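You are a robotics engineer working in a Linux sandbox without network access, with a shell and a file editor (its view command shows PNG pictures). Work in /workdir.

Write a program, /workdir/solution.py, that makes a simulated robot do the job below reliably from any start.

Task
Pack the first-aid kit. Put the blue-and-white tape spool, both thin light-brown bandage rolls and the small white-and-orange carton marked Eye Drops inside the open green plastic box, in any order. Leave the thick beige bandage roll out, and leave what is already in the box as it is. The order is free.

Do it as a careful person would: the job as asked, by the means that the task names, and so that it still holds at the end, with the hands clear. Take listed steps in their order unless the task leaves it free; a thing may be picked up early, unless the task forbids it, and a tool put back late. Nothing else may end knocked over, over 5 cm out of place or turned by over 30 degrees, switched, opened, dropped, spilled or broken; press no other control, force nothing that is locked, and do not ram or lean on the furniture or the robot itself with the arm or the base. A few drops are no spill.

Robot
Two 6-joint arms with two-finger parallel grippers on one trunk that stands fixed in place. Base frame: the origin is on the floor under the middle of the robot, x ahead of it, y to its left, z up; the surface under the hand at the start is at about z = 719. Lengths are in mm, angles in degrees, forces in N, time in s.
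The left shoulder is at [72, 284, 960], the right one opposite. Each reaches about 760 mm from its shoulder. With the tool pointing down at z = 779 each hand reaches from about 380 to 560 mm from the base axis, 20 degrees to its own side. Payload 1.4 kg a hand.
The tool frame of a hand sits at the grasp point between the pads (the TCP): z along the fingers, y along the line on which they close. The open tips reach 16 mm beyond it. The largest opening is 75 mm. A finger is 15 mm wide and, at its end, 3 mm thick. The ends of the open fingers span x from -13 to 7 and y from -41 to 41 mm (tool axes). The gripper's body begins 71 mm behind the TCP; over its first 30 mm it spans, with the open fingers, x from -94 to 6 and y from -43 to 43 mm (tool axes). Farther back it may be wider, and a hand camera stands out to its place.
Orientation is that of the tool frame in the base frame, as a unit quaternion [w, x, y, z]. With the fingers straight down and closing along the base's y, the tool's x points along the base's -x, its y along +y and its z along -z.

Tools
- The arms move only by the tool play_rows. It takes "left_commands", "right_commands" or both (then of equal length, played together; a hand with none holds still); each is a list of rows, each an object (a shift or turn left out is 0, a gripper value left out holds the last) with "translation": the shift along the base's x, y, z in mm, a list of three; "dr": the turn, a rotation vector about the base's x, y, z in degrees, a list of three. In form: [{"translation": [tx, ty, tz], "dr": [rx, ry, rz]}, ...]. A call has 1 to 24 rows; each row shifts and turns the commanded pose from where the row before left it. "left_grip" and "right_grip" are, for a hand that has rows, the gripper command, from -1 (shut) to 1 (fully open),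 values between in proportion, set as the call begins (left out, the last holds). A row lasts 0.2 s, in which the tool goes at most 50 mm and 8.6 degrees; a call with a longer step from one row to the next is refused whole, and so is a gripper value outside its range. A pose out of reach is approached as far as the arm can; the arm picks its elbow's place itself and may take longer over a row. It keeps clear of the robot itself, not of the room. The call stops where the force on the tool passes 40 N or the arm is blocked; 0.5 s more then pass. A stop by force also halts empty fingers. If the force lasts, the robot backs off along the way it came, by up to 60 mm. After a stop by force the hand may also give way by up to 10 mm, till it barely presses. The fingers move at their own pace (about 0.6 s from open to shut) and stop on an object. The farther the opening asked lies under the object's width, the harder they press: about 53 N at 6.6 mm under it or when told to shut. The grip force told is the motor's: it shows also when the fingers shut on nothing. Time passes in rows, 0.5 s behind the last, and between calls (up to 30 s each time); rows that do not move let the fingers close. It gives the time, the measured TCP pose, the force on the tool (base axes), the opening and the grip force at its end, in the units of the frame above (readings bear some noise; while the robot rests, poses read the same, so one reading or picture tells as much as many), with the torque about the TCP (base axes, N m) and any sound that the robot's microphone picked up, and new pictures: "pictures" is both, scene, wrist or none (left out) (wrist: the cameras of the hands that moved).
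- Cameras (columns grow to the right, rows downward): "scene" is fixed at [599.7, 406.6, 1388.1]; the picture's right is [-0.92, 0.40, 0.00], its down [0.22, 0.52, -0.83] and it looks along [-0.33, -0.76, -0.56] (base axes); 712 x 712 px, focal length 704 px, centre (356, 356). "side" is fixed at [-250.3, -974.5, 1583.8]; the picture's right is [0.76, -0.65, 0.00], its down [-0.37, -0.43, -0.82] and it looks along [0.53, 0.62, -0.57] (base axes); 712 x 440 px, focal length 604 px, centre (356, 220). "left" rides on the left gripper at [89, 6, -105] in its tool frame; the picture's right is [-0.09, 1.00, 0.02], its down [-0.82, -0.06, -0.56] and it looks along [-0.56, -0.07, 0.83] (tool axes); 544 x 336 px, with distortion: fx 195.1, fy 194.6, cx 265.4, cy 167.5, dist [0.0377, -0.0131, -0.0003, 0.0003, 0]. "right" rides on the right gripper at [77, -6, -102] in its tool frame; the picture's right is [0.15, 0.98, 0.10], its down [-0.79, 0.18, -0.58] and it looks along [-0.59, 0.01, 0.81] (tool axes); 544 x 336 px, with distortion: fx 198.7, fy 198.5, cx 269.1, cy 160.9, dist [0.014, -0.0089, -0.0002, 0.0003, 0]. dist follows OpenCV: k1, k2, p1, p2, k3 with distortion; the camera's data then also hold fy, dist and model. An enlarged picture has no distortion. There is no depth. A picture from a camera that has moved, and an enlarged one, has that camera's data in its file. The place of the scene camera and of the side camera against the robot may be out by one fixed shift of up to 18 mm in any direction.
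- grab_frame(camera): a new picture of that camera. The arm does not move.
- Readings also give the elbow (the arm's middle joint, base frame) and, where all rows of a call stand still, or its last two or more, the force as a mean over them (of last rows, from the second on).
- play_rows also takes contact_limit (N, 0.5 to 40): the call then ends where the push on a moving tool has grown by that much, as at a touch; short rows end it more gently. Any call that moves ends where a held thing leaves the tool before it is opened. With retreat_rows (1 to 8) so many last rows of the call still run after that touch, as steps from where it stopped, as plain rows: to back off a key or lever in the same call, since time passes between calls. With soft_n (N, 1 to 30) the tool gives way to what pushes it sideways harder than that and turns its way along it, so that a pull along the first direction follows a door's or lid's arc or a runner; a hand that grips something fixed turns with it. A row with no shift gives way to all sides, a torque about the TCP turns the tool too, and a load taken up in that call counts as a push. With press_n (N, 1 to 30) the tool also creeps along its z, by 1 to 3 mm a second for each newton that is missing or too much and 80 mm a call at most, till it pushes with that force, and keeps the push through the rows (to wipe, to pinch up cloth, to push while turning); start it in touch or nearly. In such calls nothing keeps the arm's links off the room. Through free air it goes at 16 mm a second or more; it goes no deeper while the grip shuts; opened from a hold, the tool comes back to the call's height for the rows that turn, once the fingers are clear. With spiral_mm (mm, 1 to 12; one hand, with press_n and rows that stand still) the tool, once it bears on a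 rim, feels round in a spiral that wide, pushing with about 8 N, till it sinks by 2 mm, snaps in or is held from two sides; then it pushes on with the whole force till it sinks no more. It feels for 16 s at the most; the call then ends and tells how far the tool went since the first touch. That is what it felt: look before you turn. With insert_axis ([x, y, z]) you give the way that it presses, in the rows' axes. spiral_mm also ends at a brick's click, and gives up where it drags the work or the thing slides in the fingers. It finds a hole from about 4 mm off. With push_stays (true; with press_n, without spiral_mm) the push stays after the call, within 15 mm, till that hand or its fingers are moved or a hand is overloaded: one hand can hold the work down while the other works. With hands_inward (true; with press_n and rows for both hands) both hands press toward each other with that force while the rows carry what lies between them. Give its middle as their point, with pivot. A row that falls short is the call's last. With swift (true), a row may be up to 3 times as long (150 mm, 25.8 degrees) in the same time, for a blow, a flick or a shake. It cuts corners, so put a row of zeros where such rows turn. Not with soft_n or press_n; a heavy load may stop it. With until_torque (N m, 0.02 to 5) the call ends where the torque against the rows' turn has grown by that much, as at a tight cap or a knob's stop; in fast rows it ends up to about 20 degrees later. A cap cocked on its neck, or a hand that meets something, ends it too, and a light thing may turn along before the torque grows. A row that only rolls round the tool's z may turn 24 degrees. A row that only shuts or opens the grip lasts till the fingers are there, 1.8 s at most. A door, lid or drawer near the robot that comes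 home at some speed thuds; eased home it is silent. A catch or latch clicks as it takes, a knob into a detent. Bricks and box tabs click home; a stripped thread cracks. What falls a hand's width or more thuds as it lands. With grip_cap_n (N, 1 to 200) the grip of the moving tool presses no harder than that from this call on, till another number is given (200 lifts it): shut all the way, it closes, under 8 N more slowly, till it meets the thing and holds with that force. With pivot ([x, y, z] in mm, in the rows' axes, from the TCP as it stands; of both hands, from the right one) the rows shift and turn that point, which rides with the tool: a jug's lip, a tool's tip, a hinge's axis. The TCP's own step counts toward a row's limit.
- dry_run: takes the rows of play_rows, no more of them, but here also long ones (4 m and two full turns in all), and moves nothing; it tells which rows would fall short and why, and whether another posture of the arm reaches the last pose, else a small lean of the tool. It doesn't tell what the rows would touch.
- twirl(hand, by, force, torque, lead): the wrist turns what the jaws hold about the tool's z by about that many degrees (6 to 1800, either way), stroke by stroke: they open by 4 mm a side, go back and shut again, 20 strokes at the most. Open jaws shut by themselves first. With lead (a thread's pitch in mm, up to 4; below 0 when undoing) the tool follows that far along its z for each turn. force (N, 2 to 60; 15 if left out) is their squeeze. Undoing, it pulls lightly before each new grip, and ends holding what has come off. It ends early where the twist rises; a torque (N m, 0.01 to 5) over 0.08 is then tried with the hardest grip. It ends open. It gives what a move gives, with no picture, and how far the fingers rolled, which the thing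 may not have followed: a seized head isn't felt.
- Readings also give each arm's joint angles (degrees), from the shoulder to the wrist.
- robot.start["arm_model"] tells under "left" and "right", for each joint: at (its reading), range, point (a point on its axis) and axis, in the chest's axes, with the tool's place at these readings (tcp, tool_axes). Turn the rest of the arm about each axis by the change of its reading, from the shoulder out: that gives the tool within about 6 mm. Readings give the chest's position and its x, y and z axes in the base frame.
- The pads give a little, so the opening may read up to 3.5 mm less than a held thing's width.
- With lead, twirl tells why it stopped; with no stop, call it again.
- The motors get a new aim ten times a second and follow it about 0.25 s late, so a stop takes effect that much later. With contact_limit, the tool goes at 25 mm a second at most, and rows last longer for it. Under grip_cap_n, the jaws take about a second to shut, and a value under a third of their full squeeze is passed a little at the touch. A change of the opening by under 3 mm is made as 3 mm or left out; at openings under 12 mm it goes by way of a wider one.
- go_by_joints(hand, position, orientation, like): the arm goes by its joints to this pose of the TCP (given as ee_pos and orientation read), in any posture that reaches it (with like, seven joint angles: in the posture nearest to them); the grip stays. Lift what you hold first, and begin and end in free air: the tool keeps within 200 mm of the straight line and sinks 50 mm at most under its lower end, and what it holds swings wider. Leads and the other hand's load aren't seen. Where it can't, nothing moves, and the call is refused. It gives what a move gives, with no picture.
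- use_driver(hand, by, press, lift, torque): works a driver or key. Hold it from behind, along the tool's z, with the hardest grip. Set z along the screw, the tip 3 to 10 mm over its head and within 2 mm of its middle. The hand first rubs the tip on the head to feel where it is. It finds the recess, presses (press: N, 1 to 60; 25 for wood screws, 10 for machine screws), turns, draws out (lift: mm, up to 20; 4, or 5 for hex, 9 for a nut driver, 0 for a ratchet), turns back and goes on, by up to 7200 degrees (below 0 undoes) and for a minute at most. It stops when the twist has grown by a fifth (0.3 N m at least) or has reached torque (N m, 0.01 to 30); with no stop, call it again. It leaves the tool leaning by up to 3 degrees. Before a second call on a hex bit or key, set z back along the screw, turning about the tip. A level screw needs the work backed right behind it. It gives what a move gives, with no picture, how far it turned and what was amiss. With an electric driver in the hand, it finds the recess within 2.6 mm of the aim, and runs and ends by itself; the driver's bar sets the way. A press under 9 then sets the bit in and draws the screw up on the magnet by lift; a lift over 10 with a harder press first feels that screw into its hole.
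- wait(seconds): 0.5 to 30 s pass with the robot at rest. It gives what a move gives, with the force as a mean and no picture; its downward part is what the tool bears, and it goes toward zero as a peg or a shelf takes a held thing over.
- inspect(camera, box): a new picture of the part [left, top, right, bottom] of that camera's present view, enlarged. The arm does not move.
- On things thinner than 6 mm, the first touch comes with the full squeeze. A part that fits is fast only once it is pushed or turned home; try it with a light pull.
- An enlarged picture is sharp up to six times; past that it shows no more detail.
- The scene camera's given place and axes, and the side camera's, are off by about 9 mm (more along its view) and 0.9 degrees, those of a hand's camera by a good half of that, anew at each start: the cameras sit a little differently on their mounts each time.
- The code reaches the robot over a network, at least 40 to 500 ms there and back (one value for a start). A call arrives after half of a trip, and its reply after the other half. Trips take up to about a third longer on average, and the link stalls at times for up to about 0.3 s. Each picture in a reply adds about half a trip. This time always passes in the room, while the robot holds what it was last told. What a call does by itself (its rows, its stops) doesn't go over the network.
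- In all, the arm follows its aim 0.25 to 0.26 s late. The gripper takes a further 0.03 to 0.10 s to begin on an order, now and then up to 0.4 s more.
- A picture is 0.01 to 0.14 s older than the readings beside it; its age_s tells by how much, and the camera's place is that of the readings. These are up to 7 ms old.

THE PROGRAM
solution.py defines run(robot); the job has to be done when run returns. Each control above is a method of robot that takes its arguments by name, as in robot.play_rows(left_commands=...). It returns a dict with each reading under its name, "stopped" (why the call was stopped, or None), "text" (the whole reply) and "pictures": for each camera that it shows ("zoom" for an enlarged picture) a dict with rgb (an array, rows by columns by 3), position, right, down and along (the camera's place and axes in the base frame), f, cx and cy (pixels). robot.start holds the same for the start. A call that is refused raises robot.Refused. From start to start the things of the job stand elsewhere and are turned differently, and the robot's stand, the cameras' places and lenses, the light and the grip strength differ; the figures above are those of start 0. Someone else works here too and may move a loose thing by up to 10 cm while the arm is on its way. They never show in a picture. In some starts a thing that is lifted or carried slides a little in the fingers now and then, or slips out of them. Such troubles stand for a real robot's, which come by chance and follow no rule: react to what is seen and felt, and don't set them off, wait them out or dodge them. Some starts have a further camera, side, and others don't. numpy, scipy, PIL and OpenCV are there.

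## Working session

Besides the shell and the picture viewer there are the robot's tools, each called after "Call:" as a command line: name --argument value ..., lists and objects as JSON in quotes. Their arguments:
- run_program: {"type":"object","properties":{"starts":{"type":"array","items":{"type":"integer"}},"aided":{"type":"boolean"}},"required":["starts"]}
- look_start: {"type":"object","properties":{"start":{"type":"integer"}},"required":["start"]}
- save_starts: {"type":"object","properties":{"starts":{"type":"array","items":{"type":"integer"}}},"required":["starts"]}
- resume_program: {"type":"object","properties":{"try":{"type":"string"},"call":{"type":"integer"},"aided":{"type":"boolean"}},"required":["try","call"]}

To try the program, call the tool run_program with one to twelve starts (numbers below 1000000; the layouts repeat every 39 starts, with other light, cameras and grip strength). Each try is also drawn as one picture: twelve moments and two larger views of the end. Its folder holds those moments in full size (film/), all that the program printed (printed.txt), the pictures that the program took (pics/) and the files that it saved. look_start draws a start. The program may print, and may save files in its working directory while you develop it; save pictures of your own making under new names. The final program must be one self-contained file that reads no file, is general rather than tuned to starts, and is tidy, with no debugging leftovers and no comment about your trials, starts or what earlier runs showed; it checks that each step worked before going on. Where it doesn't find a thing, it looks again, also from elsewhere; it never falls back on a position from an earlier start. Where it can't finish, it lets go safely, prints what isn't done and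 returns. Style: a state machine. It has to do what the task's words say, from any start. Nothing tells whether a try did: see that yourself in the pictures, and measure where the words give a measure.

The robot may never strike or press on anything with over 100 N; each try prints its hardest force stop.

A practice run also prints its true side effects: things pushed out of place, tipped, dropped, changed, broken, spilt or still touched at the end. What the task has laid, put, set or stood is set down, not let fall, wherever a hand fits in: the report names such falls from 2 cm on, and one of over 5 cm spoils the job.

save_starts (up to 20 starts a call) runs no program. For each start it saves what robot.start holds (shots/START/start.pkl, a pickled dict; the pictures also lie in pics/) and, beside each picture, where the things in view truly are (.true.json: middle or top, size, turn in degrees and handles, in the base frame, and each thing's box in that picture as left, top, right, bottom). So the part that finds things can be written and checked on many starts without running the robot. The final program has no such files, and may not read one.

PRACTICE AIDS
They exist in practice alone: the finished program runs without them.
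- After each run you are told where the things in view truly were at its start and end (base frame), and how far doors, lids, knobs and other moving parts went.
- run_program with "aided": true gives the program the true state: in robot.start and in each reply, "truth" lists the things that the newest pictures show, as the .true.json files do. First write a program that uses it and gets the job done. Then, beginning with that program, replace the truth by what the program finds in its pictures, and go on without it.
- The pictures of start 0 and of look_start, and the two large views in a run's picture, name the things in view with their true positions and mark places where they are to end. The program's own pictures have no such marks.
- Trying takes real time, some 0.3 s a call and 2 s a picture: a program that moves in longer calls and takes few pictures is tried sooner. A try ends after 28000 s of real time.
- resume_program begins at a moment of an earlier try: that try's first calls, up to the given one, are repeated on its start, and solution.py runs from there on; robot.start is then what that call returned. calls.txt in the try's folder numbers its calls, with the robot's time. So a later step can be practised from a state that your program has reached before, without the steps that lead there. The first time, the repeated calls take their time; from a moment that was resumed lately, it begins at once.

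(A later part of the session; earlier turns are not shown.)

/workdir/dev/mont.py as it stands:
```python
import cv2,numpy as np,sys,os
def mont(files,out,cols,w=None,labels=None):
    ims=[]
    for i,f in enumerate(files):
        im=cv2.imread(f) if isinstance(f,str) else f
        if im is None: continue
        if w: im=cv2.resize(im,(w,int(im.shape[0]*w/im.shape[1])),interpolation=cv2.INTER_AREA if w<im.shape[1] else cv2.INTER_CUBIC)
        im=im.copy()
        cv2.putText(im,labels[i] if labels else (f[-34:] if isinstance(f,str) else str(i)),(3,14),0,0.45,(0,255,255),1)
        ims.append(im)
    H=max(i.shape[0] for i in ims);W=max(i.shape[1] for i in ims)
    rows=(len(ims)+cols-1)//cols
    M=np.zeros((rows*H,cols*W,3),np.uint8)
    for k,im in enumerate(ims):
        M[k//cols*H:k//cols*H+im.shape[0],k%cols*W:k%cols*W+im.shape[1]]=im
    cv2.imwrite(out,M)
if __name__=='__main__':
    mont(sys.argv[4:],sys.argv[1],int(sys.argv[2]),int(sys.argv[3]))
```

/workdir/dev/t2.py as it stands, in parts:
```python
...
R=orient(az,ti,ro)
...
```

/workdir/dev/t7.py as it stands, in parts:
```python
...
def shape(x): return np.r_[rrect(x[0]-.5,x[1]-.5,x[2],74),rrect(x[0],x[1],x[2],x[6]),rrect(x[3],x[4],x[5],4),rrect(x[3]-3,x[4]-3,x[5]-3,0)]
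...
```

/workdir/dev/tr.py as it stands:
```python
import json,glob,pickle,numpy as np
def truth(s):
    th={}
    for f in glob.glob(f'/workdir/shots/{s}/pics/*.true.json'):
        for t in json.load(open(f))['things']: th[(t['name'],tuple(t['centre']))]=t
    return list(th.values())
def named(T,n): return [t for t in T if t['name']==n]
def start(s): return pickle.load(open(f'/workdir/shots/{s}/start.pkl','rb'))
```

View /workdir/start0/pics/000_scene.png

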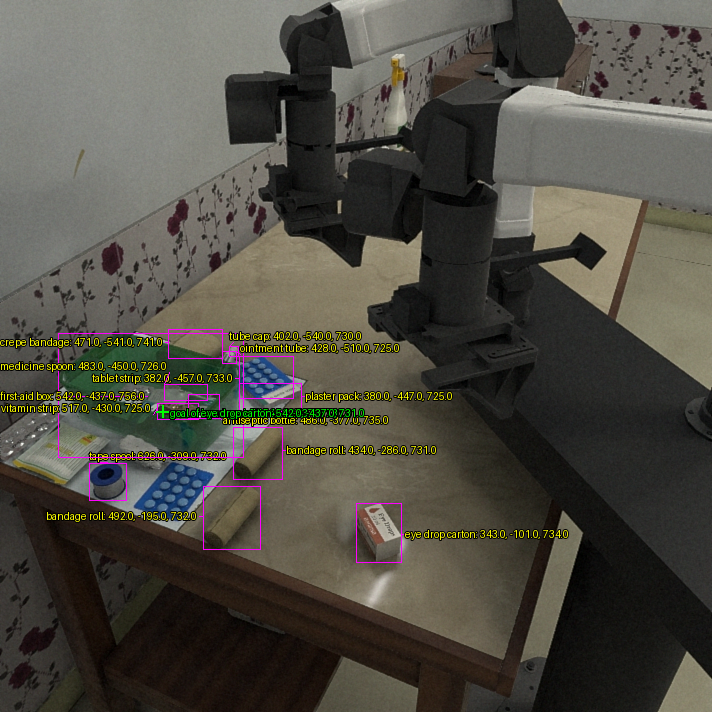

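View /workdir/start0/pics/000_side.png

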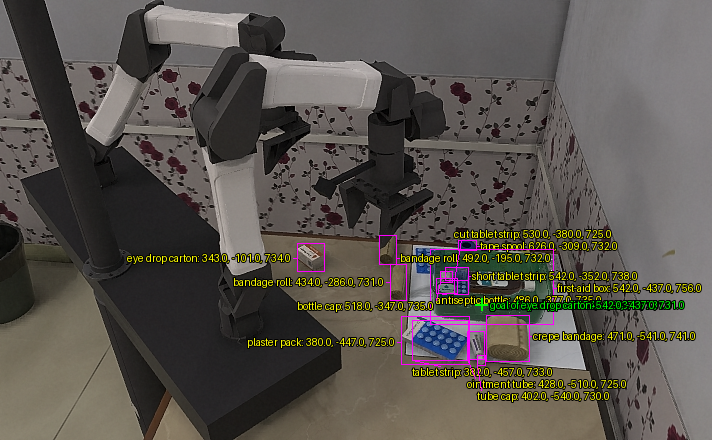

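```bash
cd /workdir; python -c "
import sys;sys.path.insert(0,'dev')
from tr import *
import json
for t in truth(0): print(json.dumps(t)[:420])
st=start(0);print([k for k in st]);print(st['text'][:1500])
print(json.dumps(st['arm_model'],default=str)[:1800])
"; cat runs/004_start0/moves.txt | cut -c1-230; ls runs/004_start0 runs/004_start0/film
```

```text
{"name": "tape spool", "centre": [626.0, -309.0, 732.0], "size": [39.0, 39.0, 26.0], "yaw": -93.0, "tilt": 0, "foot_top_z": [719.0, 745.0]}
{"name": "first-aid box", "centre": [542.0, -437.0, 756.0], "size": [145.0, 237.0, 74.0], "yaw": -137.0, "tilt": 0, "foot_top_z": [719.0, 793.0], "box": [51, 181, 156, 269]}
{"name": "bandage roll", "centre": [492.0, -195.0, 732.0], "corners": [[474.0, -226.0, 739.0], [533.0, -175.0, 736.0], [516.0, -156.0, 726.0], [457.0, -207.0, 729.0]], "top_z": 747.0, "box": [189, 184, 224, 206]}
{"name": "bandage roll", "centre": [434.0, -286.0, 731.0], "corners": [[412.0, -324.0, 727.0], [472.0, -271.0, 728.0], [455.0, -253.0, 738.0], [396.0, -305.0, 738.0]], "top_z": 747.0, "box": [134, 165, 176, 195]}
{"name": "eye drop carton", "centre": [343.0, -101.0, 734.0], "size": [56.0, 32.0, 30.0], "yaw": 91.0, "tilt": 0, "foot_top_z": [719.0, 749.0], "box": [217, 125, 250, 149]}
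{"name": "tablet strip", "centre": [382.0, -457.0, 733.0], "size": [67.0, 89.0, 5.0], "yaw": -164.0, "tilt": 0, "foot_top_z": [730.0, 735.0], "box": [35, 146, 95, 183]}
{"name": "plaster pack", "centre": [380.0, -447.0, 725.0], "size": [66.0, 110.0, 11.0], "yaw": -165.0, "tilt": 0, "foot_top_z": [719.0, 730.0], "box": [40, 140, 107, 172]}
{"name": "antiseptic bottle", "centre": [486.0, -377.0, 735.0], "size": [42.0, 25.0, 100.0], "yaw": -47.0, "tilt": 90, "foot_top_z": [721.0, 748.0]}
{"name": "ointment tube", "centre": [428.0, -510.0, 725.0], "size": [25.0, 17.0, 83.0], "yaw": -41.0, "tilt": 83, "foot_top_z": [711.0, 739.0], "box": [37, 174, 81, 193]}
{"name": "tube cap", "centre": [402.0, -540.0, 730.0], "size": [13.0, 13.0, 12.0], "yaw": -41.0, "tilt": 83, "foot_top_z": [723.0, 737.0], "box": [28, 172, 40, 180]}
{"name": "medicine spoon", "centre": [483.0, -450.0, 726.0], "size": [17.0, 111.0, 7.0], "yaw": -135.0, "tilt": 0, "foot_top_z": [722.0, 729.0], "box": [87, 204, 94, 214]}
{"name": "bottle cap", "centre": [518.0, -347.0, 735.0], "size": [23.0, 23.0, 21.0], "yaw": -47.0, "tilt": 90, "foot_top_z": [723.0, 746.0]}
{"name": "vitamin strip", "centre": [517.0, -430.0, 725.0], "size": [38.0, 78.0, 6.0], "yaw": -136.0, "tilt": 0, "foot_top_z": [722.0, 728.0], "box": [109, 209, 120, 219]}
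{"name": "short tablet strip", "centre": [542.0, -352.0, 738.0], "size": [32.0, 48.0, 4.0], "yaw": 43.0, "tilt": 96, "foot_top_z": [722.0, 754.0]}
{"name": "crepe bandage", "centre": [471.0, -541.0, 741.0], "corners": [[523.0, -548.0, 743.0], [476.0, -493.0, 744.0], [421.0, -538.0, 743.0], [468.0, -594.0, 742.0]], "top_z": 764.0, "box": [21, 183, 76, 222]}
{"name": "cut tablet strip", "centre": [530.0, -380.0, 725.0], "size": [46.0, 26.0, 5.0], "yaw": -137.0, "tilt": 0, "foot_top_z": [722.0, 727.0]}
['stopped', 'text', 't', 'left_ee_pos', 'left_orientation', 'left_ft_force', 'left_ft_torque', 'left_opening', 'left_gripper_force', 'left_joint angles', 'left_elbow', 'right_ee_pos', 'right_orientation', 'right_ft_force', 'right_ft_torque', 'right_opening', 'right_gripper_force', 'right_joint angles', 'right_elbow', 'chest position', 'chest axes', 'pictures', 'arm_model']
t: 0.0
left_ee_pos: [268.6, -40.8, 985.8]
left_orientation: [0.0, 0.002, 1.0, -0.007]
left_ft_force: [1.4, -0.4, 0.1]
left_ft_torque: [0.01, 0.01, 0.0]
left_opening: 74.9
left_gripper_force: 0.2
left_joint angles: [53.3, 35.9, 0.0, 56.0, 87.4, 89.5, 53.1]
left_elbow: [164.2, 160.1, 1173.9]
right_ee_pos: [282.9, -357.5, 982.9]
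right_orientation: [0.001, -0.003, 1.0, 0.004]
right_ft_force: [-0.1, -0.1, 0.0]
right_ft_torque: [0.02, 0.0, -0.02]
right_opening: 74.9
right_gripper_force: 0.1
right_joint angles: [-12.4, 0.2, 0.0, 103.8, 76.1, 89.6, -12.8]
right_elbow: [80.0, -304.1, 1224.2]
chest position: [-0.2, -0.0, 960.0]
chest axes: [[1.0, -0.0003, 0.0], [0.0003, 1.0, 0.0], [0.0, 0.0, 1.0]]
{"left": {"at": [53.29, 35.88, 0.0, 55.99, 87.44, 89.54, 53.1], "range": [[-148.0, 173.0], [-88.0, 118.0], [0.0, 0.0], [2.0, 175.0], [-88.0, 88.0], [2.0, 178.0], [-118.0, 118.0]], "point": [[60.0, 300.0, -40.9], [71.9, 284.0, 0.0], [71.9, 284.0, 0.0], [164.4, 159.9, 213.9], [312.0, -38.0, 265.9], [336.1, -70.3, 192.4], [312.5, -39.2, 156.6]], "axis": [[0.0, 0.0, -1.0], [0.8017, 0.5977, 0.0], [0.0, 0.0, 0.0], [0.8017, 0.5977, 0.0], [0.8017, 0.5977, 0.0], [0.5977, -0.8016, 0.0121], [-0.0008, 0.0145, 0.9999]], "slides": [false, false, false, false, false, false, false], "tcp": [268.6, -40.9, 25.6], "tool_axes": [[-1.0, 0.0034, -0.0008], [0.0034, 0.9999, -0.0145], [0.0008, -0.0145, -0.9999]]}, "right": {"at": [-12.38, 0.17, 0.0, 103.78, 76.07, 89.55, -12.83], "range": [[-148.0, 173.0], [-88.0, 118.0], [0.0, 0.0], [2.0, 175.0], [-88.0, 88.0], [2.0, 178.0], [-118.0, 118.0]], "point": [[60.0, -300.0, -40.9], [79.5, -304.3, 0.0], [79.5, -304.3, 0.0], [80.3, -304.4, 264.0], [326.7, -358.5, 263.2], [365.2, -367.0, 189.2], [326.7, -358.3, 153.9]], "axis": [[0.0, 0.0, 1.0], [0.2145, 0.9767, 0.0], [0.0, 0.0, 0.0], [0.2145, 0.9767, 0.0], [0.2145, 0.9767, 0.0], [-0.9767, 0.2145, 0.0003], [0.0014, 0.0077, -1.0]], "slides": [false, false, false, false, false, false, false], "tcp": [282.9, -357.6, 22.8], "tool_axes": [[-1.0, -0.0078, -0.0015], [-0.0078, 0.9999, 0.0076], [0.0014, 0.0077, -1.0]]}}

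top back 0 t=7.7 p=[ 518.  -496.1  858.8] err=[-1.2  0.6  3.9] rot=[-0.5 -0.2  0.8] F=[-5.8  4.7  0. ] open=74.9 gf=0.1 q=[-35.5, 63.8, 0.0, 42.0, 78.7, 66.7, 82.7] 
top back 0 t=10.3 p=[ 535.3 -466.   863.6] err=[-1.7  2.6 -6.8] rot=[0.6 0.5 0.4] F=[ 4.3 -2.3 -0.8] open=74.9 gf=0.1 q=[-26.3, 61.5, 0.0, 39.5, 78.9, 83.7, 83.4] 
over bandage roll t=16.4 p=[ 489.9 -195.1  852.2] err=[-2.1 -0.1 -4.8] rot=[ 0.3  0.9 -0.4] F=[-5.3 -0.3 -1.4] open=65.0 gf=0.0 q=[15.8, 54.5, 0.0, 54.2, 72.2, 89.5, -23.8] 
75 t=18.0 p=[ 495.  -193.3  829.4] err=[3.  1.7 7.4] rot=[ 0.7 -0.9 -0.1] F=[-0.2  0.3  1. ] open=65.0 gf=0.1 q=[15.9, 54.6, 0.0, 58.9, 65.6, 89.5, -23.9] 
35 t=20.4 p=[ 495.  -194.4  788.4] err=[3.  0.6 6.4] rot=[ 0.7 -0.6 -0.1] F=[0.2 0.1 1.6] open=65.0 gf=0.0 q=[15.8, 57.4, 0.0, 63.2, 58.6, 89.5, -24.1] 
 t=22.5 p=[ 490.5 -194.1  847.8] err=[-1.5  0.9 -9.2] rot=[ 0.1  1.  -0. ] F=[ 5.7  1.2 -1.9] open=65.0 gf=0.1 q=[15.9, 54.9, 0.0, 54.4, 71.7, 89.5, -24.1] 
over bandage roll t=24.2 p=[ 435.1 -284.6  852. ] err=[ 1.1  1.4 -4. ] rot=[ 0.3  0.6 -0. ] F=[ 7.7  1.2 -0.1] open=65.0 gf=0.1 q=[6.0, 35.9, 0.0, 86.8, 57.8, 89.6, -34.1] 
75 t=25.9 p=[ 438.5 -285.   825.1] err=[4.5 1.  4.1] rot=[ 0.5 -0.8  0.1] F=[-0.4  0.3  1.8] open=65.0 gf=0.0 q=[5.9, 37.5, 0.0, 90.4, 51.3, 89.6, -34.3] 
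35 t=28.3 p=[ 437.7 -285.   786.5] err=[3.7 1.  5.5] rot=[ 0.5 -0.7  0.1] F=[-1.2  0.1  1.3] open=65.0 gf=0.2 q=[5.8, 41.4, 0.0, 93.5, 44.4, 89.6, -34.3] 
 t=30.4 p=[ 432.1 -285.3  850.8] err=[-1.9  0.7 -5.2] rot=[0.3 1.  0.1] F=[ 2.5  0.7 -1.4] open=65.0 gf=0.0 q=[5.9, 35.6, 0.0, 87.6, 57.6, 89.6, -34.2] 
over eye drop carton t=32.4 p=[ 382.1 -188.1  853.7] err=[ 39.1 -87.1  -5.3] rot=[ -0.4   1.2 -23.3] F=[ 6.5  2.2 -1.3] open=65.0 gf=0.0 q=[24.0, 28.3, 0.0, 98.6, 54.3, 89.6, -42.8] 
75 t=34.1 p=[ 387.2 -186.1  827.5] err=[ 44.2 -85.1   3.5] rot=[  0.7  -0.3 -23.1] F=[-2.7 -1.5  2.1] open=65.0 gf=0.1 q=[23.9, 30.2, 0.0, 101.9, 47.2, 89.6, -42.9] 
35 t=36.5 p=[ 388.1 -185.8  788.1] err=[ 45.1 -84.8   4.1] rot=[  0.7  -0.4 -23.1] F=[ 0.4 -0.6  1.7] open=65.0 gf=0.0 q=[23.9, 34.9, 0.0, 104.7, 39.7, 89.6, -42.9] 
 t=38.6 p=[ 379.8 -190.1  851.8] err=[ 36.8 -89.1  -7.2] rot=[ -0.5   1.3 -23.3] F=[-2.3 -1.3 -3. ] open=65.0 gf=0.0 q=[23.8, 27.9, 0.0, 99.7, 53.7, 89.6, -43.0] 
over tape spool t=43.5 p=[ 643.4 -372.2  861.7] err=[ 19.7 -66.5   5.8] rot=[ 6.2 -6.2 -7.3] F=[-4.2  0.7 -0.4] open=65.0 gf=0.0 q=[-5.2, 72.0, 0.0, 19.4, 66.1, 108.9, 55.7] 
75 t=45.2 p=[ 641.2 -372.8  815.2] err=[ 17.5 -67.1  -5.7] rot=[ 6.2 -4.7 -7.4] F=[ 5.2 -0.1  0.7] open=65.0 gf=0.0 q=[-5.2, 70.4, 0.0, 32.8, 55.7, 108.9, 55.7] 
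35 t=47.5 p=[ 644.  -373.1  785. ] err=[ 20.3 -67.4   4.1] rot=[ 6.2 -6.1 -7.4] F=[ 4.6 -0.4  0.3] open=65.0 gf=0.1 q=[-5.3, 70.1, 0.0, 40.6, 46.9, 108.9, 55.6] 
 t=49.7 p=[ 644.6 -372.9  863.8] err=[ 20.9 -67.2   7.9] rot=[ 6.2 -6.6 -7.4] F=[-3.7  0.9  1.4] open=65.0 gf=0.0 q=[-5.2, 72.0, 0.0, 19.0, 66.1, 108.9, 55.7] 
runs/004_start0:
calls.txt
film
film.png
log.pkl
moves.txt
pics
printed.txt
solution.py

runs/004_start0/film:
00_0s.png
01_8s.png
02_8s.png
03_16s.png
04_23s.png
05_28s.png
06_28s.png
07_34s.png
08_44s.png
09_50s.png
10_50s.png
11_50s.png
```

```bash
cd /workdir; python -c "
import sys;sys.path.insert(0,'dev')
import pickle,cv2
from mont import mont
L=pickle.load(open('runs/004_start5/log.pkl','rb'))
E=[e for e in L if e['tag'][0] in 'thz']
print([e['tag'] for e in E])
k=[0,1,3,4,6,12,14,16,18]
mont([E[i]['pic']['rgb'][...,::-1] for i in k],'view/a.png',3,544,[E[i]['tag'] for i in k])
"
```

```text
['top', 'ztop', 'top', 'ztop', 'h75 bandage roll', 'z75 bandage roll', 'h35 bandage roll', 'z35 bandage roll', 'h75 bandage roll', 'z75 bandage roll', 'h35 bandage roll', 'z35 bandage roll', 'h75 eye drop carton', 'z75 eye drop carton', 'h35 eye drop carton', 'z35 eye drop carton', 'h75 tape spool', 'z75 tape spool', 'h35 tape spool', 'z35 tape spool']
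```

View /workdir/view/a.png

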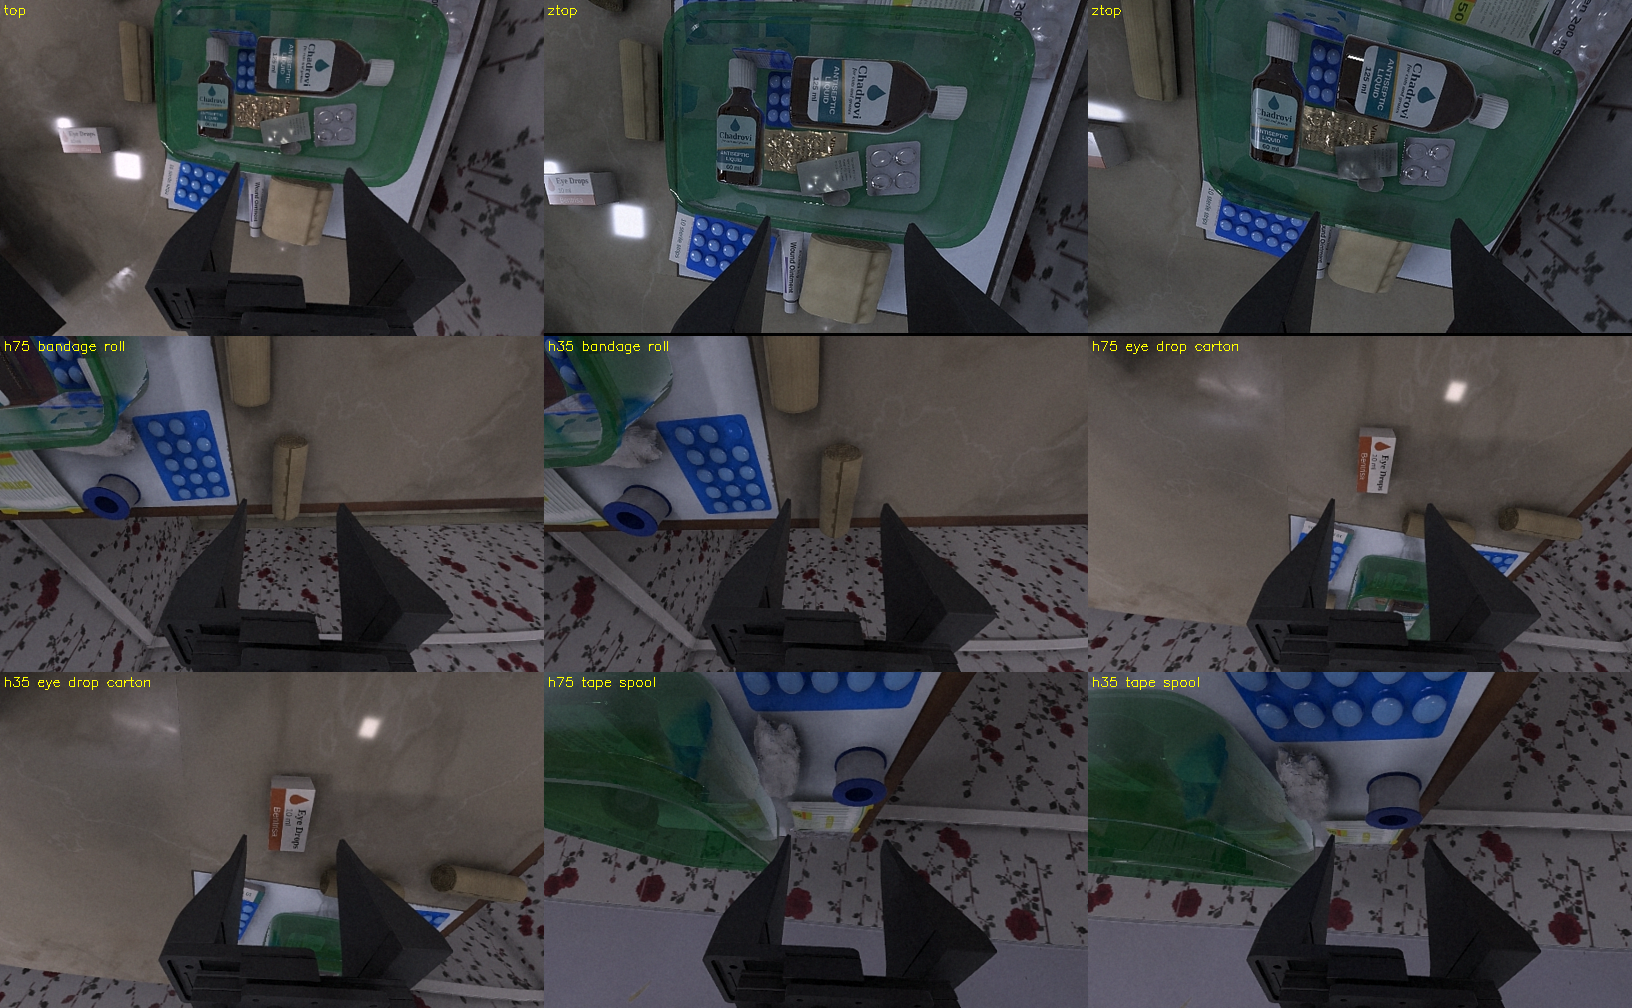

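```bash
mkdir -p /workdir/src && cd /workdir && cat > src/a_geometry.py <<'EOF'
"""Pack the tape spool, the two thin bandage rolls and the eye-drop carton into the green first-aid box.

The fixed cameras tell roughly where the box and the things are. The hand camera measures each thing against the
fingers before it is gripped, and maps what lies in the box so that each thing is set down on a level, free spot.
Lengths are in mm, angles in degrees, forces in N.
"""
from dataclasses import dataclass
from enum import Enum, auto

import cv2
import numpy as np
from scipy import ndimage
from scipy.spatial.transform import Rotation

UP = np.array([0.0, 0.0, 1.0])


# ---------------------------------------------------------------- geometry

def turn(axes, *angles):
    """Rotation matrices for successive turns about the moving axes; the angles may be arrays."""
    return Rotation.from_euler(axes, np.stack(np.broadcast_arrays(*angles), -1), degrees=True).as_matrix()


def from_rotvec(vector):
    return Rotation.from_rotvec(vector, degrees=True).as_matrix()


def to_rotvec(matrix):
    return Rotation.from_matrix(matrix).as_rotvec(degrees=True)


def length(vector):
    return np.linalg.norm(vector, axis=-1)


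def heading(vector):
    return np.degrees(np.arctan2(vector[..., 1], vector[..., 0]))


def span(half, step):
    """Evenly spaced values from -half to half, with zero among them."""
    return np.arange(-(half // step), half // step + 1) * float(step)


def lattice(*axes):
    """All combinations of the given values, as an array with one vector at each place."""
    return np.stack(np.meshgrid(*axes, indexing="ij"), -1).astype(float)


def combinations(*axes):
    return lattice(*axes).reshape(-1, len(axes))


def rounded_rectangle(half_x, half_y, radius, z):
    """Points on the edge of a level rectangle with round corners."""
    angle = np.linspace(0, np.pi / 2, 7)
    corner = np.c_[half_x + radius * (np.cos(angle) - 1), half_y + radius * (np.sin(angle) - 1), np.full(7, z)]
    return np.concatenate([corner * [i, j, 1] for i in (1, -1) for j in (1, -1)])


def cylinder(radius, low, high):
    return np.concatenate([rounded_rectangle(radius, radius, radius, z) for z in (low, high)])


def block_distance(points, half):
    """Signed distance from a centred block (or rectangle) with these half sizes."""
    over = np.abs(points) - half
    return length(np.maximum(over, 0)) + np.minimum(over.max(-1), 0)


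@dataclass
class Pose:
    """A place p and axes R, or a whole array of them."""
    p: np.ndarray
    R: np.ndarray

    def __matmul__(self, other):
        return Pose(self.p + (self.R @ other.p[..., None])[..., 0], self.R @ other.R)

    def __getitem__(self, index):
        return Pose(self.p[index], self.R[index])

    def inverse(self):
        back = np.swapaxes(self.R, -1, -2)
        return Pose(-(back @ self.p[..., None])[..., 0], back)

    def carry(self, points):
        """Points given in this frame, expressed in the outer frame."""
        return points @ np.swapaxes(self.R, -1, -2) + (self.p[:, None] if self.p.ndim > 1 else self.p)

    def local(self, points):
        return (points - self.p) @ self.R

    def shifted(self, shift):
        return Pose(self.p + shift, self.R)

    def level(self):
        return Pose(self.p, turn("Z", heading(self.R[:, 0])))
EOF
cat > src/b_vision.py <<'EOF'
# ---------------------------------------------------------------- pictures

class View:
    """An undistorted picture, its camera, and its colours as logarithmic ratios that shading leaves alone."""

    def __init__(self, picture):
        self.camera = Pose(np.array(picture["position"], float),
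                           np.array([picture["right"], picture["down"], picture["along"]], float).T)
        self.f = picture["f"]
        self.centre = np.array([picture["cx"], picture["cy"]]) - 0.5
        self.rgb = picture["rgb"]
        if "dist" in picture:
            ideal = np.array([[self.f, 0, picture["cx"]], [0, self.f, picture["cy"]], [0, 0, 1]])
            lens = ideal.copy()
            lens[1, 1] = picture["fy"]
            maps = cv2.initUndistortRectifyMap(lens, np.array(picture["dist"]), None, ideal,
                                               self.rgb.shape[1::-1], cv2.CV_32FC1)
            self.rgb = cv2.remap(self.rgb, *maps, cv2.INTER_LINEAR, borderMode=cv2.BORDER_REPLICATE)
        log = np.log(cv2.GaussianBlur(self.rgb.astype(np.float32), (0, 0), 0.8) + 6)
        self.red = log[..., 0] - log[..., 1]
        self.yellow = log[..., 1] - log[..., 2]
        self.light = log.mean(-1)
        self.free = np.ones(self.light.shape, np.float32)

    def depth(self, points):
        return (points - self.camera.p) @ self.camera.R[:, 2]

    def project(self, points):
        local = self.camera.local(points)
        return self.f * local[..., :2] / np.maximum(local[..., 2:], 1) + self.centre

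    def sample(self, image, points):
        """The image's values where a two-dimensional array of points appears."""
        pixels = self.project(points).astype(np.float32)
        return cv2.remap(image, pixels[..., 0], pixels[..., 1], cv2.INTER_LINEAR)

    def shows(self, points):
        return self.sample(self.free, points) > 0.99

    def silhouette(self, points):
        """The pixels that the convex body round these points covers."""
        mask = np.zeros(self.free.shape, np.uint8)
        pixels = self.project(points[self.depth(points) > 10])
        if len(pixels) > 2:
            cv2.fillConvexPoly(mask, cv2.convexHull(pixels.round().astype(np.int32)), 1)
        return mask > 0

    def hide(self, points):
        self.free[self.silhouette(points)] = 0

    def across(self, points, tangents):
        """Unit vectors across both the line of sight and an edge that runs through the points."""
        normals = np.cross(tangents, points - self.camera.p)
        return normals / length(normals)[:, None]

    def outline(self, body, count=60):
        """Evenly spread points on the outline of a convex body, and their outward normals."""
        order = cv2.convexHull(self.project(body).astype(np.float32), returnPoints=False)[:, 0]
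        corners = body[np.r_[order, order[0]]]
        sides = np.diff(corners, axis=0)
        rays = corners[1:] - self.camera.p
        run = np.r_[0, np.cumsum(length(np.cross(sides, rays)) / length(rays) + 1e-9)]
        at = (np.arange(count) + 0.5) * run[-1] / count
        side = np.searchsorted(run, at) - 1
        points = corners[side] + sides[side] * ((at - run[side]) / np.diff(run)[side])[:, None]
        return points, self.across(points, sides[side])


def find_edges(view, image, points, normals, reach):
    """How far out from each point the image (any of its channels) drops most, by how much, and if the spot shows."""
    half, width = 15, 5
    steps = span(half + width, 1) * reach / half
    lines = points[:, None] + normals[:, None] * steps[:, None]
    ramp = np.arange(1, width + 1)
    drop = ndimage.correlate1d(np.atleast_3d(view.sample(image, lines)), np.r_[ramp, 0, -ramp[::-1]] / ramp.sum(), 1)
    shown = ndimage.minimum_filter1d(view.shows(lines), 2 * width + 1, axis=1)[:, width:-width]
    drop, steps = drop.max(-1)[:, width:-width] * shown, steps[width:-width]
    best = (np.tanh(drop / 2) * (1 - 0.4 * (steps / reach) ** 2))[:, 1:-1].argmax(1) + 1
    before, peak, after = (drop[np.arange(len(best)), best + k] for k in (-1, 0, 1))
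    between = np.clip(0.5 * (before - after) / np.minimum(before - 2 * peak + after, -1e-6), -1, 1)
    return steps[best] + between * reach / half, peak, shown[:, half]


def fit(view, image, outline, pose, slack, reaches, prior=None):
    """Move a pose until outline(pose) lies on the image's edges; also tell the share of it that then does.

    slack tells how far the three coordinates and three angles may stray from the prior, in the prior's axes.
    """
    prior = prior or pose
    stiffness = np.diag(np.array(slack, float) ** -2)
    for reach in reaches:
        points, normals = outline(pose)
        offset, strength, shown = find_edges(view, image, points, normals, reach)
        found = shown & (strength > 0.3)
        slope = np.c_[normals @ prior.R, np.radians(np.cross(points - pose.p, normals)) @ prior.R]
        strayed = np.r_[prior.local(pose.p), to_rotvec(prior.R.T @ pose.R)]
        step = np.zeros(6)
        for scale in (0.5, 0.25, 0.17, 0.12, 0.12):
            weighted = slope.T * (found / (1 + ((offset - slope @ step) / max(reach * scale, 0.5)) ** 2))
            step = np.linalg.solve(weighted @ slope + stiffness, weighted @ offset - stiffness @ strayed)
        pose = Pose(pose.p + prior.R @ step[:3], from_rotvec(prior.R @ step[3:]) @ pose.R)
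    close = np.abs(offset - slope @ step) < 0.8 + 0.7 * view.depth(points) / view.f
    return pose, (found & close).sum() / max(shown.sum(), 0.7 * len(shown))


# ---------------------------------------------------------------- the things to pack

def brown(view):
    """High on a bandage, which is yellower than the table and neither redder nor greener."""
    return (view.yellow - 0.8 * np.maximum(np.abs(view.red - np.median(view.red) - 0.06) - 0.1, 0)) / 0.09


def navy(view):
    """High on the spool's flanges, and not on the greener blue of tablet strips."""
    return (-view.yellow + 1.3 * np.minimum(view.red + 0.25, 0)) / 0.3


def orange(view):
    return (view.red + np.minimum(view.yellow, 0.2)) / 0.25


def white_or_orange(view):
    return np.dstack([view.red / 0.2, -view.yellow / 0.1, view.light / 0.35])


@dataclass(eq=False)
class Stance:
    """One way in which a thing can lie, in level axes through its middle."""
    size: np.ndarray
    marked: np.ndarray      # the convex part whose outline stands out in pictures
    period: int             # the turn on the table after which it looks the same
    axis: str = ""          # the axis that it is round about, if any

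    def body(self):
        half = self.size / 2
        if self.axis == "z":
            return cylinder(half[0], -half[2], half[2])
        if self.axis == "x":
            return cylinder(half[2], -half[0], half[0])[:, ::-1]
        return CUBE * half


@dataclass(eq=False)
class Kind:
    name: str
    count: int
    squeeze: float
    tint: object            # view -> image that is high on the thing's own colour
    contrast: object        # view -> image that drops at its outline
    stances: tuple


@dataclass(eq=False)
class Thing:
    kind: Kind
    stance: Stance
    pose: Pose
    score: float = 0.0


CUBE = combinations([-1, 1], [-1, 1], [-1, 1])
ROLL = Kind("bandage roll", 2, 12, brown, brown,
            (Stance(np.array([79.0, 27, 27]), cylinder(13.5, -39.5, 39.5)[:, ::-1], 180, "x"),))
CARTON = Kind("eye-drop carton", 1, 8, orange, white_or_orange,
              (Stance(np.array([56.0, 32, 30]), CUBE * [28, 16, 15], 180),
               Stance(np.array([32.0, 30, 56]), CUBE * [16, 15, 28], 90)))
SPOOL = Kind("tape spool", 1, 12, navy, navy,
             (Stance(np.array([39.0, 39, 26]), cylinder(19.5, 11, 13), 1, "z"),
              Stance(np.array([26.0, 39, 39]), cylinder(19.5, 11, 13)[:, ::-1], 360, "x")))
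KINDS = (ROLL, CARTON, SPOOL)


def tinted_spots(view, tint, centre, radius, count):
    """The places round the centre, at its height, where the tint stands out most from its surroundings."""
    plane = lattice(span(radius, 3), span(radius, 3), [0])[:, :, 0] + centre
    shown = view.shows(plane).astype(np.float32)
    flat = view.sample(tint, plane) * shown
    smooth = ndimage.gaussian_filter(flat, 1.5) / np.maximum(ndimage.gaussian_filter(shown, 1.5), 1e-3)
    floor = ndimage.grey_opening(np.where(shown, smooth, np.inf), size=21)
    rise = ndimage.gaussian_filter(np.where(shown, np.minimum(smooth - floor, 1.2), 0), 3)
    peaks = (rise == ndimage.maximum_filter(rise, 15)) & (rise > 0.2)
    return plane[peaks][np.argsort(-rise[peaks])[:count]]


def best_match(view, image, stance, spot):
    """The pose near the spot at which the image drops all along the stance's outline."""
    shifts = combinations(span(28, 4), span(28, 4), [0])
    best, pose = -np.inf, None
    for yaw in range(0, stance.period, 12):
        trial = Pose(spot, turn("Z", yaw))
        if trial.R @ stance.marked.mean(0) @ (view.camera.p - spot) < -1:
            continue
        points, normals = view.outline(trial.carry(stance.marked), 32)
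        inner, outer = (points + side * normals + shifts[:, None] for side in (-3, 3))
        drop = np.atleast_3d(view.sample(image, inner) - view.sample(image, outer)).max(-1)
        score = np.where(view.shows(inner) & view.shows(outer), np.clip(drop, -0.5, 0.8), 0.2).mean(1)
        if score.max() > best:
            best, pose = score.max(), trial.shifted(shifts[score.argmax()])
    return pose, best


def find_things(view, kind, centre, radius, table_slack):
    """All that looks like this kind within the radius of a point on the table, the best first."""
    tint, image = kind.tint(view), kind.contrast(view)
    soft = cv2.GaussianBlur(image, (0, 0), np.clip(view.f / length(centre - view.camera.p), 0.7, 3))
    things = []
    for spot in tinted_spots(view, tint, centre + 20 * UP, radius, 6 + radius // 15):
        for stance in kind.stances:
            pose, match = best_match(view, soft, stance, np.r_[spot[:2], centre[2] + stance.size[2] / 2])
            if match < 0.3:
                continue
            pose, support = fit(view, image, lambda at: view.outline(at.carry(stance.marked)), pose,
                                [20, 20, table_slack, 1, 1, 15], (7, 5, 4, 4))
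            things.append(Thing(kind, stance, pose, support))
            things[-1].match = match
    things.sort(key=lambda thing: -thing.score)
    return [thing for k, thing in enumerate(things) if all(length(thing.pose.p - o.pose.p) > 22 for o in things[:k])]
EOF
cat > dev/lib.py <<'EOF'
import glob,sys
sys.path.insert(0,'/workdir/dev')
for _f in sorted(glob.glob('/workdir/src/[a-y]_*.py')): exec(compile(open(_f).read(),_f,'exec'))
from tr import *
from mont import mont
import time,pickle
np.set_printoptions(precision=1,suppress=True,linewidth=200,floatmode='fixed',sign=' ')
TN={'bandage roll':'bandage roll','eye-drop carton':'eye drop carton','tape spool':'tape spool'}
def draw(v,things,scale=1,box=None):
    im=cv2.resize(np.clip(v.rgb[...,::-1]*(110/np.median(v.rgb)),0,255).astype(np.uint8),None,fx=scale,fy=scale)
    for t in things:
        P=v.outline(t.pose.carry(t.stance.marked),40)[0];U=((v.project(P)+.5)*scale).astype(int)
        for u in U: cv2.circle(im,tuple(u),0,(0,255,255),-1)
        cv2.putText(im,f'{t.kind.name[0]}{t.score:.2f}',tuple(U.max(0)),0,.4,(0,255,0),1)
    if box is not None:
        for u in ((v.project(v.outline(box.carry(LIP),120)[0])+.5)*scale).astype(int): cv2.circle(im,tuple(u),0,(255,0,255),-1)
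    return im
EOF
cat > dev/e1.py <<'EOF'
from lib import *
for s in range(20):
    st=start(s);T=truth(s);b=named(T,'first-aid box')[0];z0=b['foot_top_z'][0]
    v=View(st['pictures']['scene']);o=f'{s:2d}';t0=time.time()
    for k in KINDS:
        F=find_things(v,k,np.r_[np.array(b['centre'][:2])*.75,z0],400,1)
        C=np.array([t['centre'] for t in named(T,TN[k.name])])
        tr=[t for t in F if length(C-t.pose.p).min()<45];fa=[t for t in F if t not in tr]
        o+=f' |{k.name[:4]} '+' '.join(f'{t.score:.2f}/{t.match:.2f}({length(C-t.pose.p).min():2.0f},{k.stances.index(t.stance)})' for t in tr[:k.count])+' F '+' '.join(f'{t.score:.2f}/{t.match:.2f}' for t in fa[:1])
    print(o,f'{time.time()-t0:.1f}s')
EOF
python dev/e1.py
```

```text
Traceback (most recent call last):
  File "/workdir/dev/e1.py", line 6, in <module>
    F=find_things(v,k,np.r_[np.array(b['centre'][:2])*.75,z0],400,1)
  File "/workdir/src/b_vision.py", line 209, in find_things
    pose, match = best_match(view, soft, stance, np.r_[spot[:2], centre[2] + stance.size[2] / 2])
                  ~~~~~~~~~~^^^^^^^^^^^^^^^^^^^^^^^^^^^^^^^^^^^^^^^^^^^^^^^^^^^^^^^^^^^^^^^^^^^^^
  File "/workdir/src/b_vision.py", line 193, in best_match
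    points, normals = view.outline(trial.carry(stance.marked), 32)
                      ~~~~~~~~~~~~^^^^^^^^^^^^^^^^^^^^^^^^^^^^^^^^
  File "/workdir/src/b_vision.py", line 59, in outline
    corners = body[np.r_[order, order[0]]]
              ~~~~^^^^^^^^^^^^^^^^^^^^^^^^
IndexError: index 18 is out of bounds for axis 0 with size 1
```

```bash
cd /workdir && python - <<'EOF'
import re
a=open('src/a_geometry.py').read()
a=a.replace('''def turn(axes, *angles):
    """Rotation matrices for successive turns about the moving axes; the angles may be arrays."""
    return Rotation.from_euler(axes, np.stack(np.broadcast_arrays(*angles), -1), degrees=True).as_matrix()


''','')
a=a.replace('''def length(vector):''','''def turn(axes, *angles):
    """Rotation matrices for successive turns about the moving axes; the angles may be arrays."""
    matrix = np.eye(3)
    for axis, angle in zip(axes, angles):
        matrix = matrix @ from_rotvec(np.multiply.outer(angle, np.eye(3)["XYZ".index(axis)]))
    return matrix


def length(vector):''')
open('src/a_geometry.py','w').write(a)
EOF
python dev/e1.py
```

```text
 0 |band 0.62/0.71(25,0) 0.48/0.67(17,0) F 0.63/0.46 |eye- 0.72/0.64(14,0) F 0.70/0.60 |tape 1.00/0.80(27,0) F 0.52/0.34 2.2s
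 1 |band 0.62/0.76(23,0) 0.50/0.76(29,0) F 0.70/0.64 |eye- 0.52/0.67(26,0) F 0.88/0.80 |tape 0.78/0.80(34,1) F 0.90/0.71 2.0s
 2 |band 0.47/0.47(26,0) 0.38/0.57(16,0) F 0.70/0.57 |eye- 0.87/0.76(22,0) F 0.60/0.46 |tape 0.90/0.80(18,0) F 0.75/0.69 2.0s
 3 |band 0.77/0.74(16,0) 0.68/0.74(14,0) F 0.67/0.50 |eye- 0.87/0.75(13,0) F 0.80/0.71 |tape 0.95/0.80(15,0) F 0.82/0.70 2.1s
 4 |band 0.53/0.60(10,0) 0.35/0.58(18,0) F 0.68/0.62 |eye- 0.90/0.78(13,0) F 0.77/0.63 |tape 1.00/0.79(12,0) F 0.68/0.57 2.1s
 5 |band 0.50/0.69(24,0) 0.42/0.72(20,0) F 0.72/0.37 |eye- 0.38/0.60(23,0) F 0.80/0.76 |tape 1.00/0.80(19,0) F 0.68/0.73 2.1s
 6 |band 0.45/0.63(15,0) 0.43/0.66(25,0) F 0.63/0.38 |eye- 0.82/0.73(23,0) F 0.77/0.80 |tape 1.00/0.80(17,0) F 0.70/0.51 1.6s
 7 |band 0.42/0.78( 8,0) 0.33/0.76( 7,0) F 0.50/0.56 |eye- 0.62/0.66( 7,0) F 0.82/0.73 |tape 1.00/0.80( 5,0) F 0.70/0.59 2.1s
 8 |band 0.53/0.75(12,0) 0.47/0.76(18,0) F 0.55/0.35 |eye- 0.45/0.72(12,0) F 0.68/0.75 |tape 1.00/0.80(16,0) F 0.55/0.60 2.1s
 9 |band 0.53/0.66( 6,0) 0.32/0.70(13,0) F 0.63/0.57 |eye- 0.63/0.66(12,0) F 0.90/0.79 |tape 1.00/0.80(11,0) F 0.80/0.43 2.2s
10 |band 0.63/0.80( 6,0) 0.30/0.68(11,0) F 0.63/0.57 |eye- 0.80/0.72( 9,0) F 0.68/0.72 |tape 1.00/0.80(10,0) F 0.80/0.71 2.3s
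11 |band 0.55/0.77(23,0) 0.52/0.76(16,0) F 0.67/0.61 |eye- 0.80/0.72(17,0) F 0.67/0.59 |tape 1.00/0.80(16,0) F 0.62/0.57 2.2s
12 |band 0.88/0.80(20,0) 0.52/0.73(13,0) F 0.65/0.60 |eye- 0.93/0.76(19,0) F 0.72/0.78 |tape 1.00/0.80(16,0) F 0.60/0.68 2.3s
13 |band 0.52/0.74(24,0) 0.45/0.72(35,0) F 0.58/0.62 |eye- 0.45/0.69(31,0) F 0.65/0.68 |tape 0.98/0.80(32,0) F 0.58/0.48 2.2s
14 |band 0.75/0.80(23,0) 0.62/0.79(18,0) F 0.62/0.52 |eye- 0.57/0.75(24,0) F 0.80/0.74 |tape 0.93/0.80(18,0) F 0.68/0.71 2.1s
15 |band 0.48/0.77(28,0) 0.40/0.76(25,0) F 0.53/0.70 |eye- 0.42/0.65(28,0) F 0.68/0.71 |tape 1.00/0.80(25,0) F 0.60/0.69 2.2s
16 |band 0.57/0.66(23,0) 0.38/0.63(17,0) F 0.57/0.58 |eye- 0.58/0.64(22,0) F 0.60/0.75 |tape 1.00/0.80(25,0) F 0.63/0.69 2.0s
17 |band 0.60/0.59( 7,0) 0.53/0.62(10,0) F 0.73/0.43 |eye-  F 0.72/0.79 |tape 1.00/0.80( 7,0) F 0.72/0.41 2.0s
18 |band 0.25/0.46(13,0) 0.22/0.49( 8,0) F 0.71/0.42 |eye- 0.60/0.68(10,0) F 0.83/0.78 |tape 1.00/0.80(10,0) F 0.57/0.47 2.2s
19 |band 0.27/0.56(15,0) 0.13/0.47(15,0) F 0.67/0.37 |eye- 0.62/0.61(14,0) F 0.68/0.76 |tape 0.98/0.80(11,0) F 0.73/0.56 1.7s
```

```bash
cd /workdir && cat > dev/e2.py <<'EOF'
from lib import *
ims=[]
def g(a,lo,hi): return cv2.cvtColor(np.clip((a-lo)/(hi-lo)*255,0,255).astype(np.uint8),cv2.COLOR_GRAY2BGR)
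for s in (18,19,5):
    st=start(s);T=truth(s);b=named(T,'first-aid box')[0];z0=b['foot_top_z'][0]
    v=View(st['pictures']['scene']);F=[]
    for k in KINDS: F+=find_things(v,k,np.r_[np.array(b['centre'][:2])*.75,z0],400,1)[:3]
    c=v.project(np.mean([t['centre'] for t in named(T,'bandage roll')],0)).astype(int)
    x0=max(0,c[0]-210);y0=c[1]-170
    m=np.median(v.yellow);r=np.median(v.red)
    for im in(draw(v,F),g(v.yellow,m-.2,m+.4),g(v.red,r-.3,r+.4)): ims.append(im[y0:y0+300,x0:x0+420])
mont(ims,'view/a.png',3,560)
EOF
python dev/e2.py
```

```text
(no output)
```

View /workdir/view/a.png

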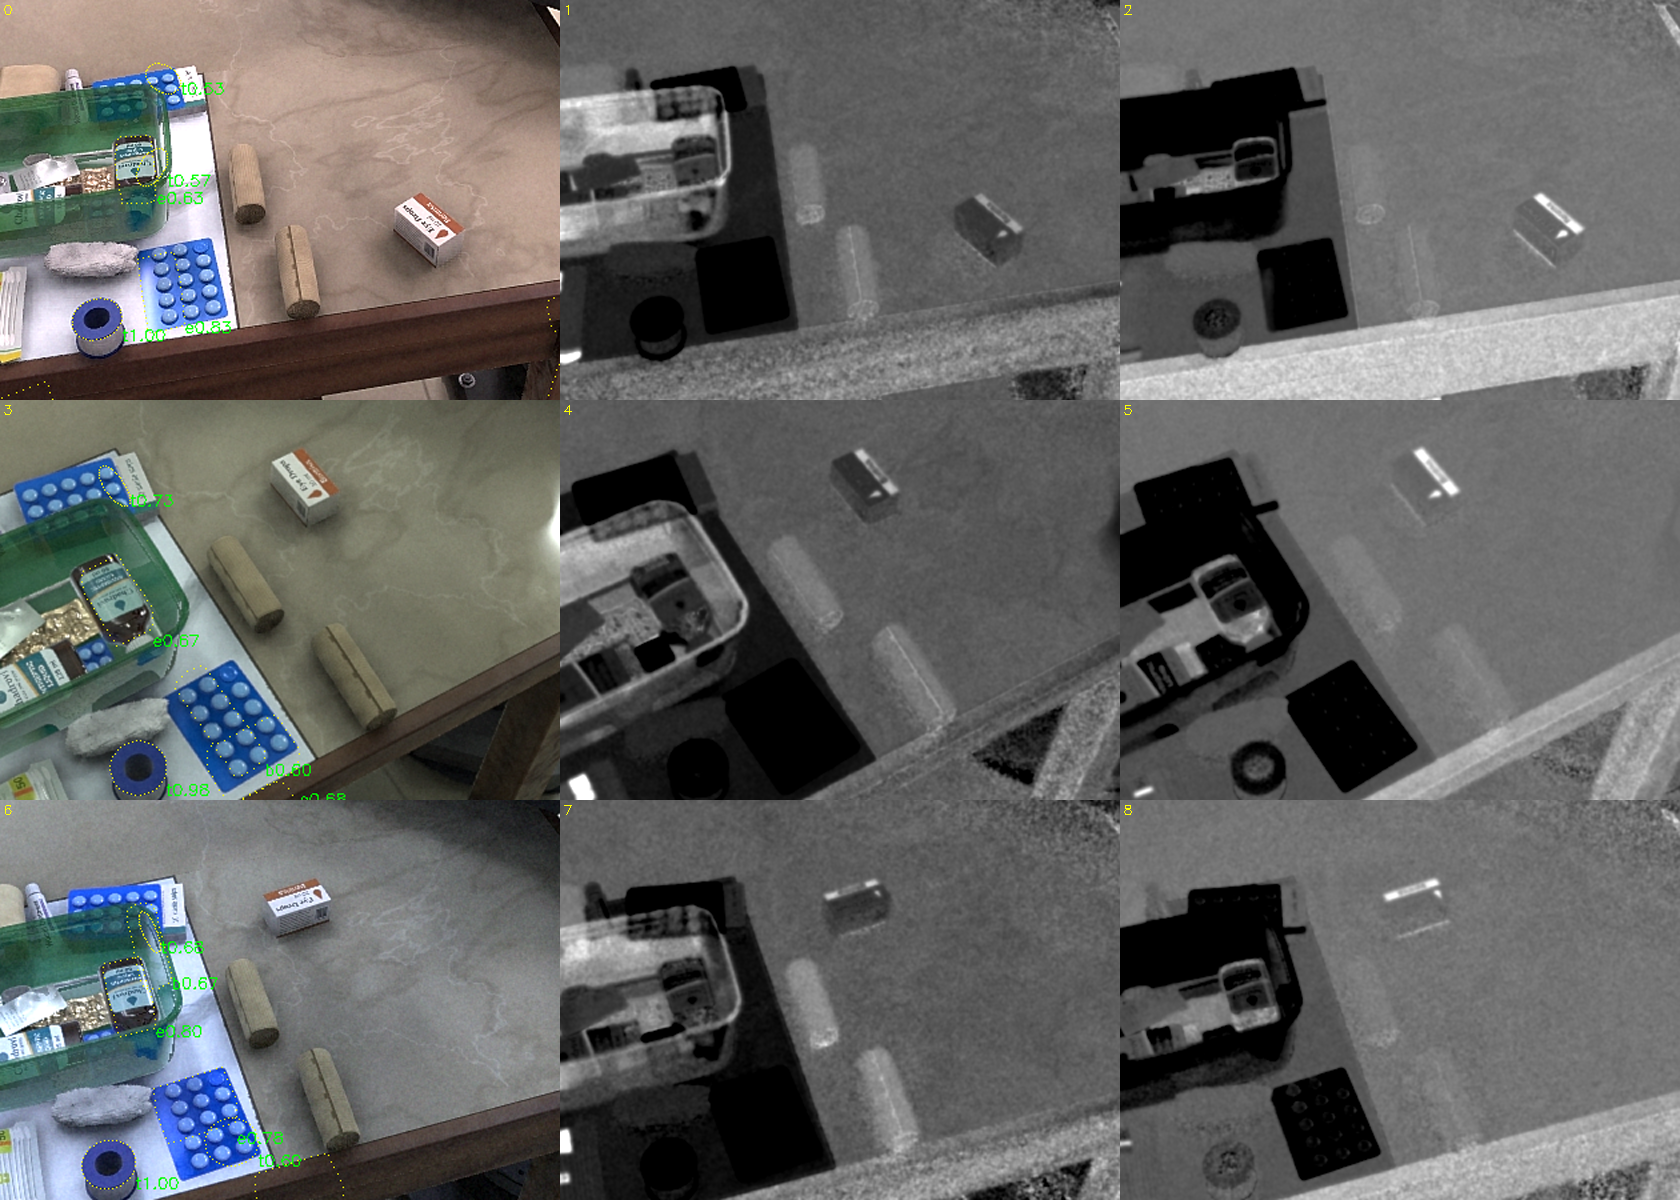

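Call:
save_starts --starts '[39,40,41,42,43,44,45,46,47,48,49,50,51,52,53,54,55,56,57,58]'

```text
shots/39: start.pkl, pics/000_scene.true.json, pics/000_right.true.json, pics/000_left.true.json, pics/000_side.true.json
shots/40: start.pkl, pics/000_scene.true.json, pics/000_right.true.json, pics/000_left.true.json, pics/000_side.true.json
shots/41: start.pkl, pics/000_scene.true.json, pics/000_right.true.json, pics/000_left.true.json, pics/000_side.true.json
shots/42: start.pkl, pics/000_scene.true.json, pics/000_right.true.json, pics/000_left.true.json, pics/000_side.true.json
shots/43: start.pkl, pics/000_scene.true.json, pics/000_right.true.json, pics/000_left.true.json, pics/000_side.true.json
shots/44: start.pkl, pics/000_scene.true.json, pics/000_right.true.json, pics/000_left.true.json, pics/000_side.true.json
shots/45: start.pkl, pics/000_scene.true.json, pics/000_right.true.json, pics/000_left.true.json, pics/000_side.true.json
shots/46: start.pkl, pics/000_scene.true.json, pics/000_right.true.json, pics/000_left.true.json, pics/000_side.true.json
shots/47: start.pkl, pics/000_scene.true.json, pics/000_right.true.json, pics/000_left.true.json, pics/000_side.true.json
shots/48: start.pkl, pics/000_scene.true.json, pics/000_right.true.json, pics/000_left.true.json, pics/000_side.true.json
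shots/49: start.pkl, pics/000_scene.true.json, pics/000_right.true.json, pics/000_left.true.json, pics/000_side.true.json
shots/50: start.pkl, pics/000_scene.true.json, pics/000_right.true.json, pics/000_left.true.json, pics/000_side.true.json
shots/51: start.pkl, pics/000_scene.true.json, pics/000_right.true.json, pics/000_left.true.json, pics/000_side.true.json
shots/52: start.pkl, pics/000_scene.true.json, pics/000_right.true.json, pics/000_left.true.json, pics/000_side.true.json
shots/53: start.pkl, pics/000_scene.true.json, pics/000_right.true.json, pics/000_left.true.json, pics/000_side.true.json
shots/54: start.pkl, pics/000_scene.true.json, pics/000_right.true.json, pics/000_left.true.json, pics/000_side.true.json
shots/55: start.pkl, pics/000_scene.true.json, pics/000_right.true.json, pics/000_left.true.json, pics/000_side.true.json
shots/56: start.pkl, pics/000_scene.true.json, pics/000_right.true.json, pics/000_left.true.json, pics/000_side.true.json
shots/57: start.pkl, pics/000_scene.true.json, pics/000_right.true.json, pics/000_left.true.json, pics/000_side.true.json
shots/58: start.pkl, pics/000_scene.true.json, pics/000_right.true.json, pics/000_left.true.json, pics/000_side.true.json
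```

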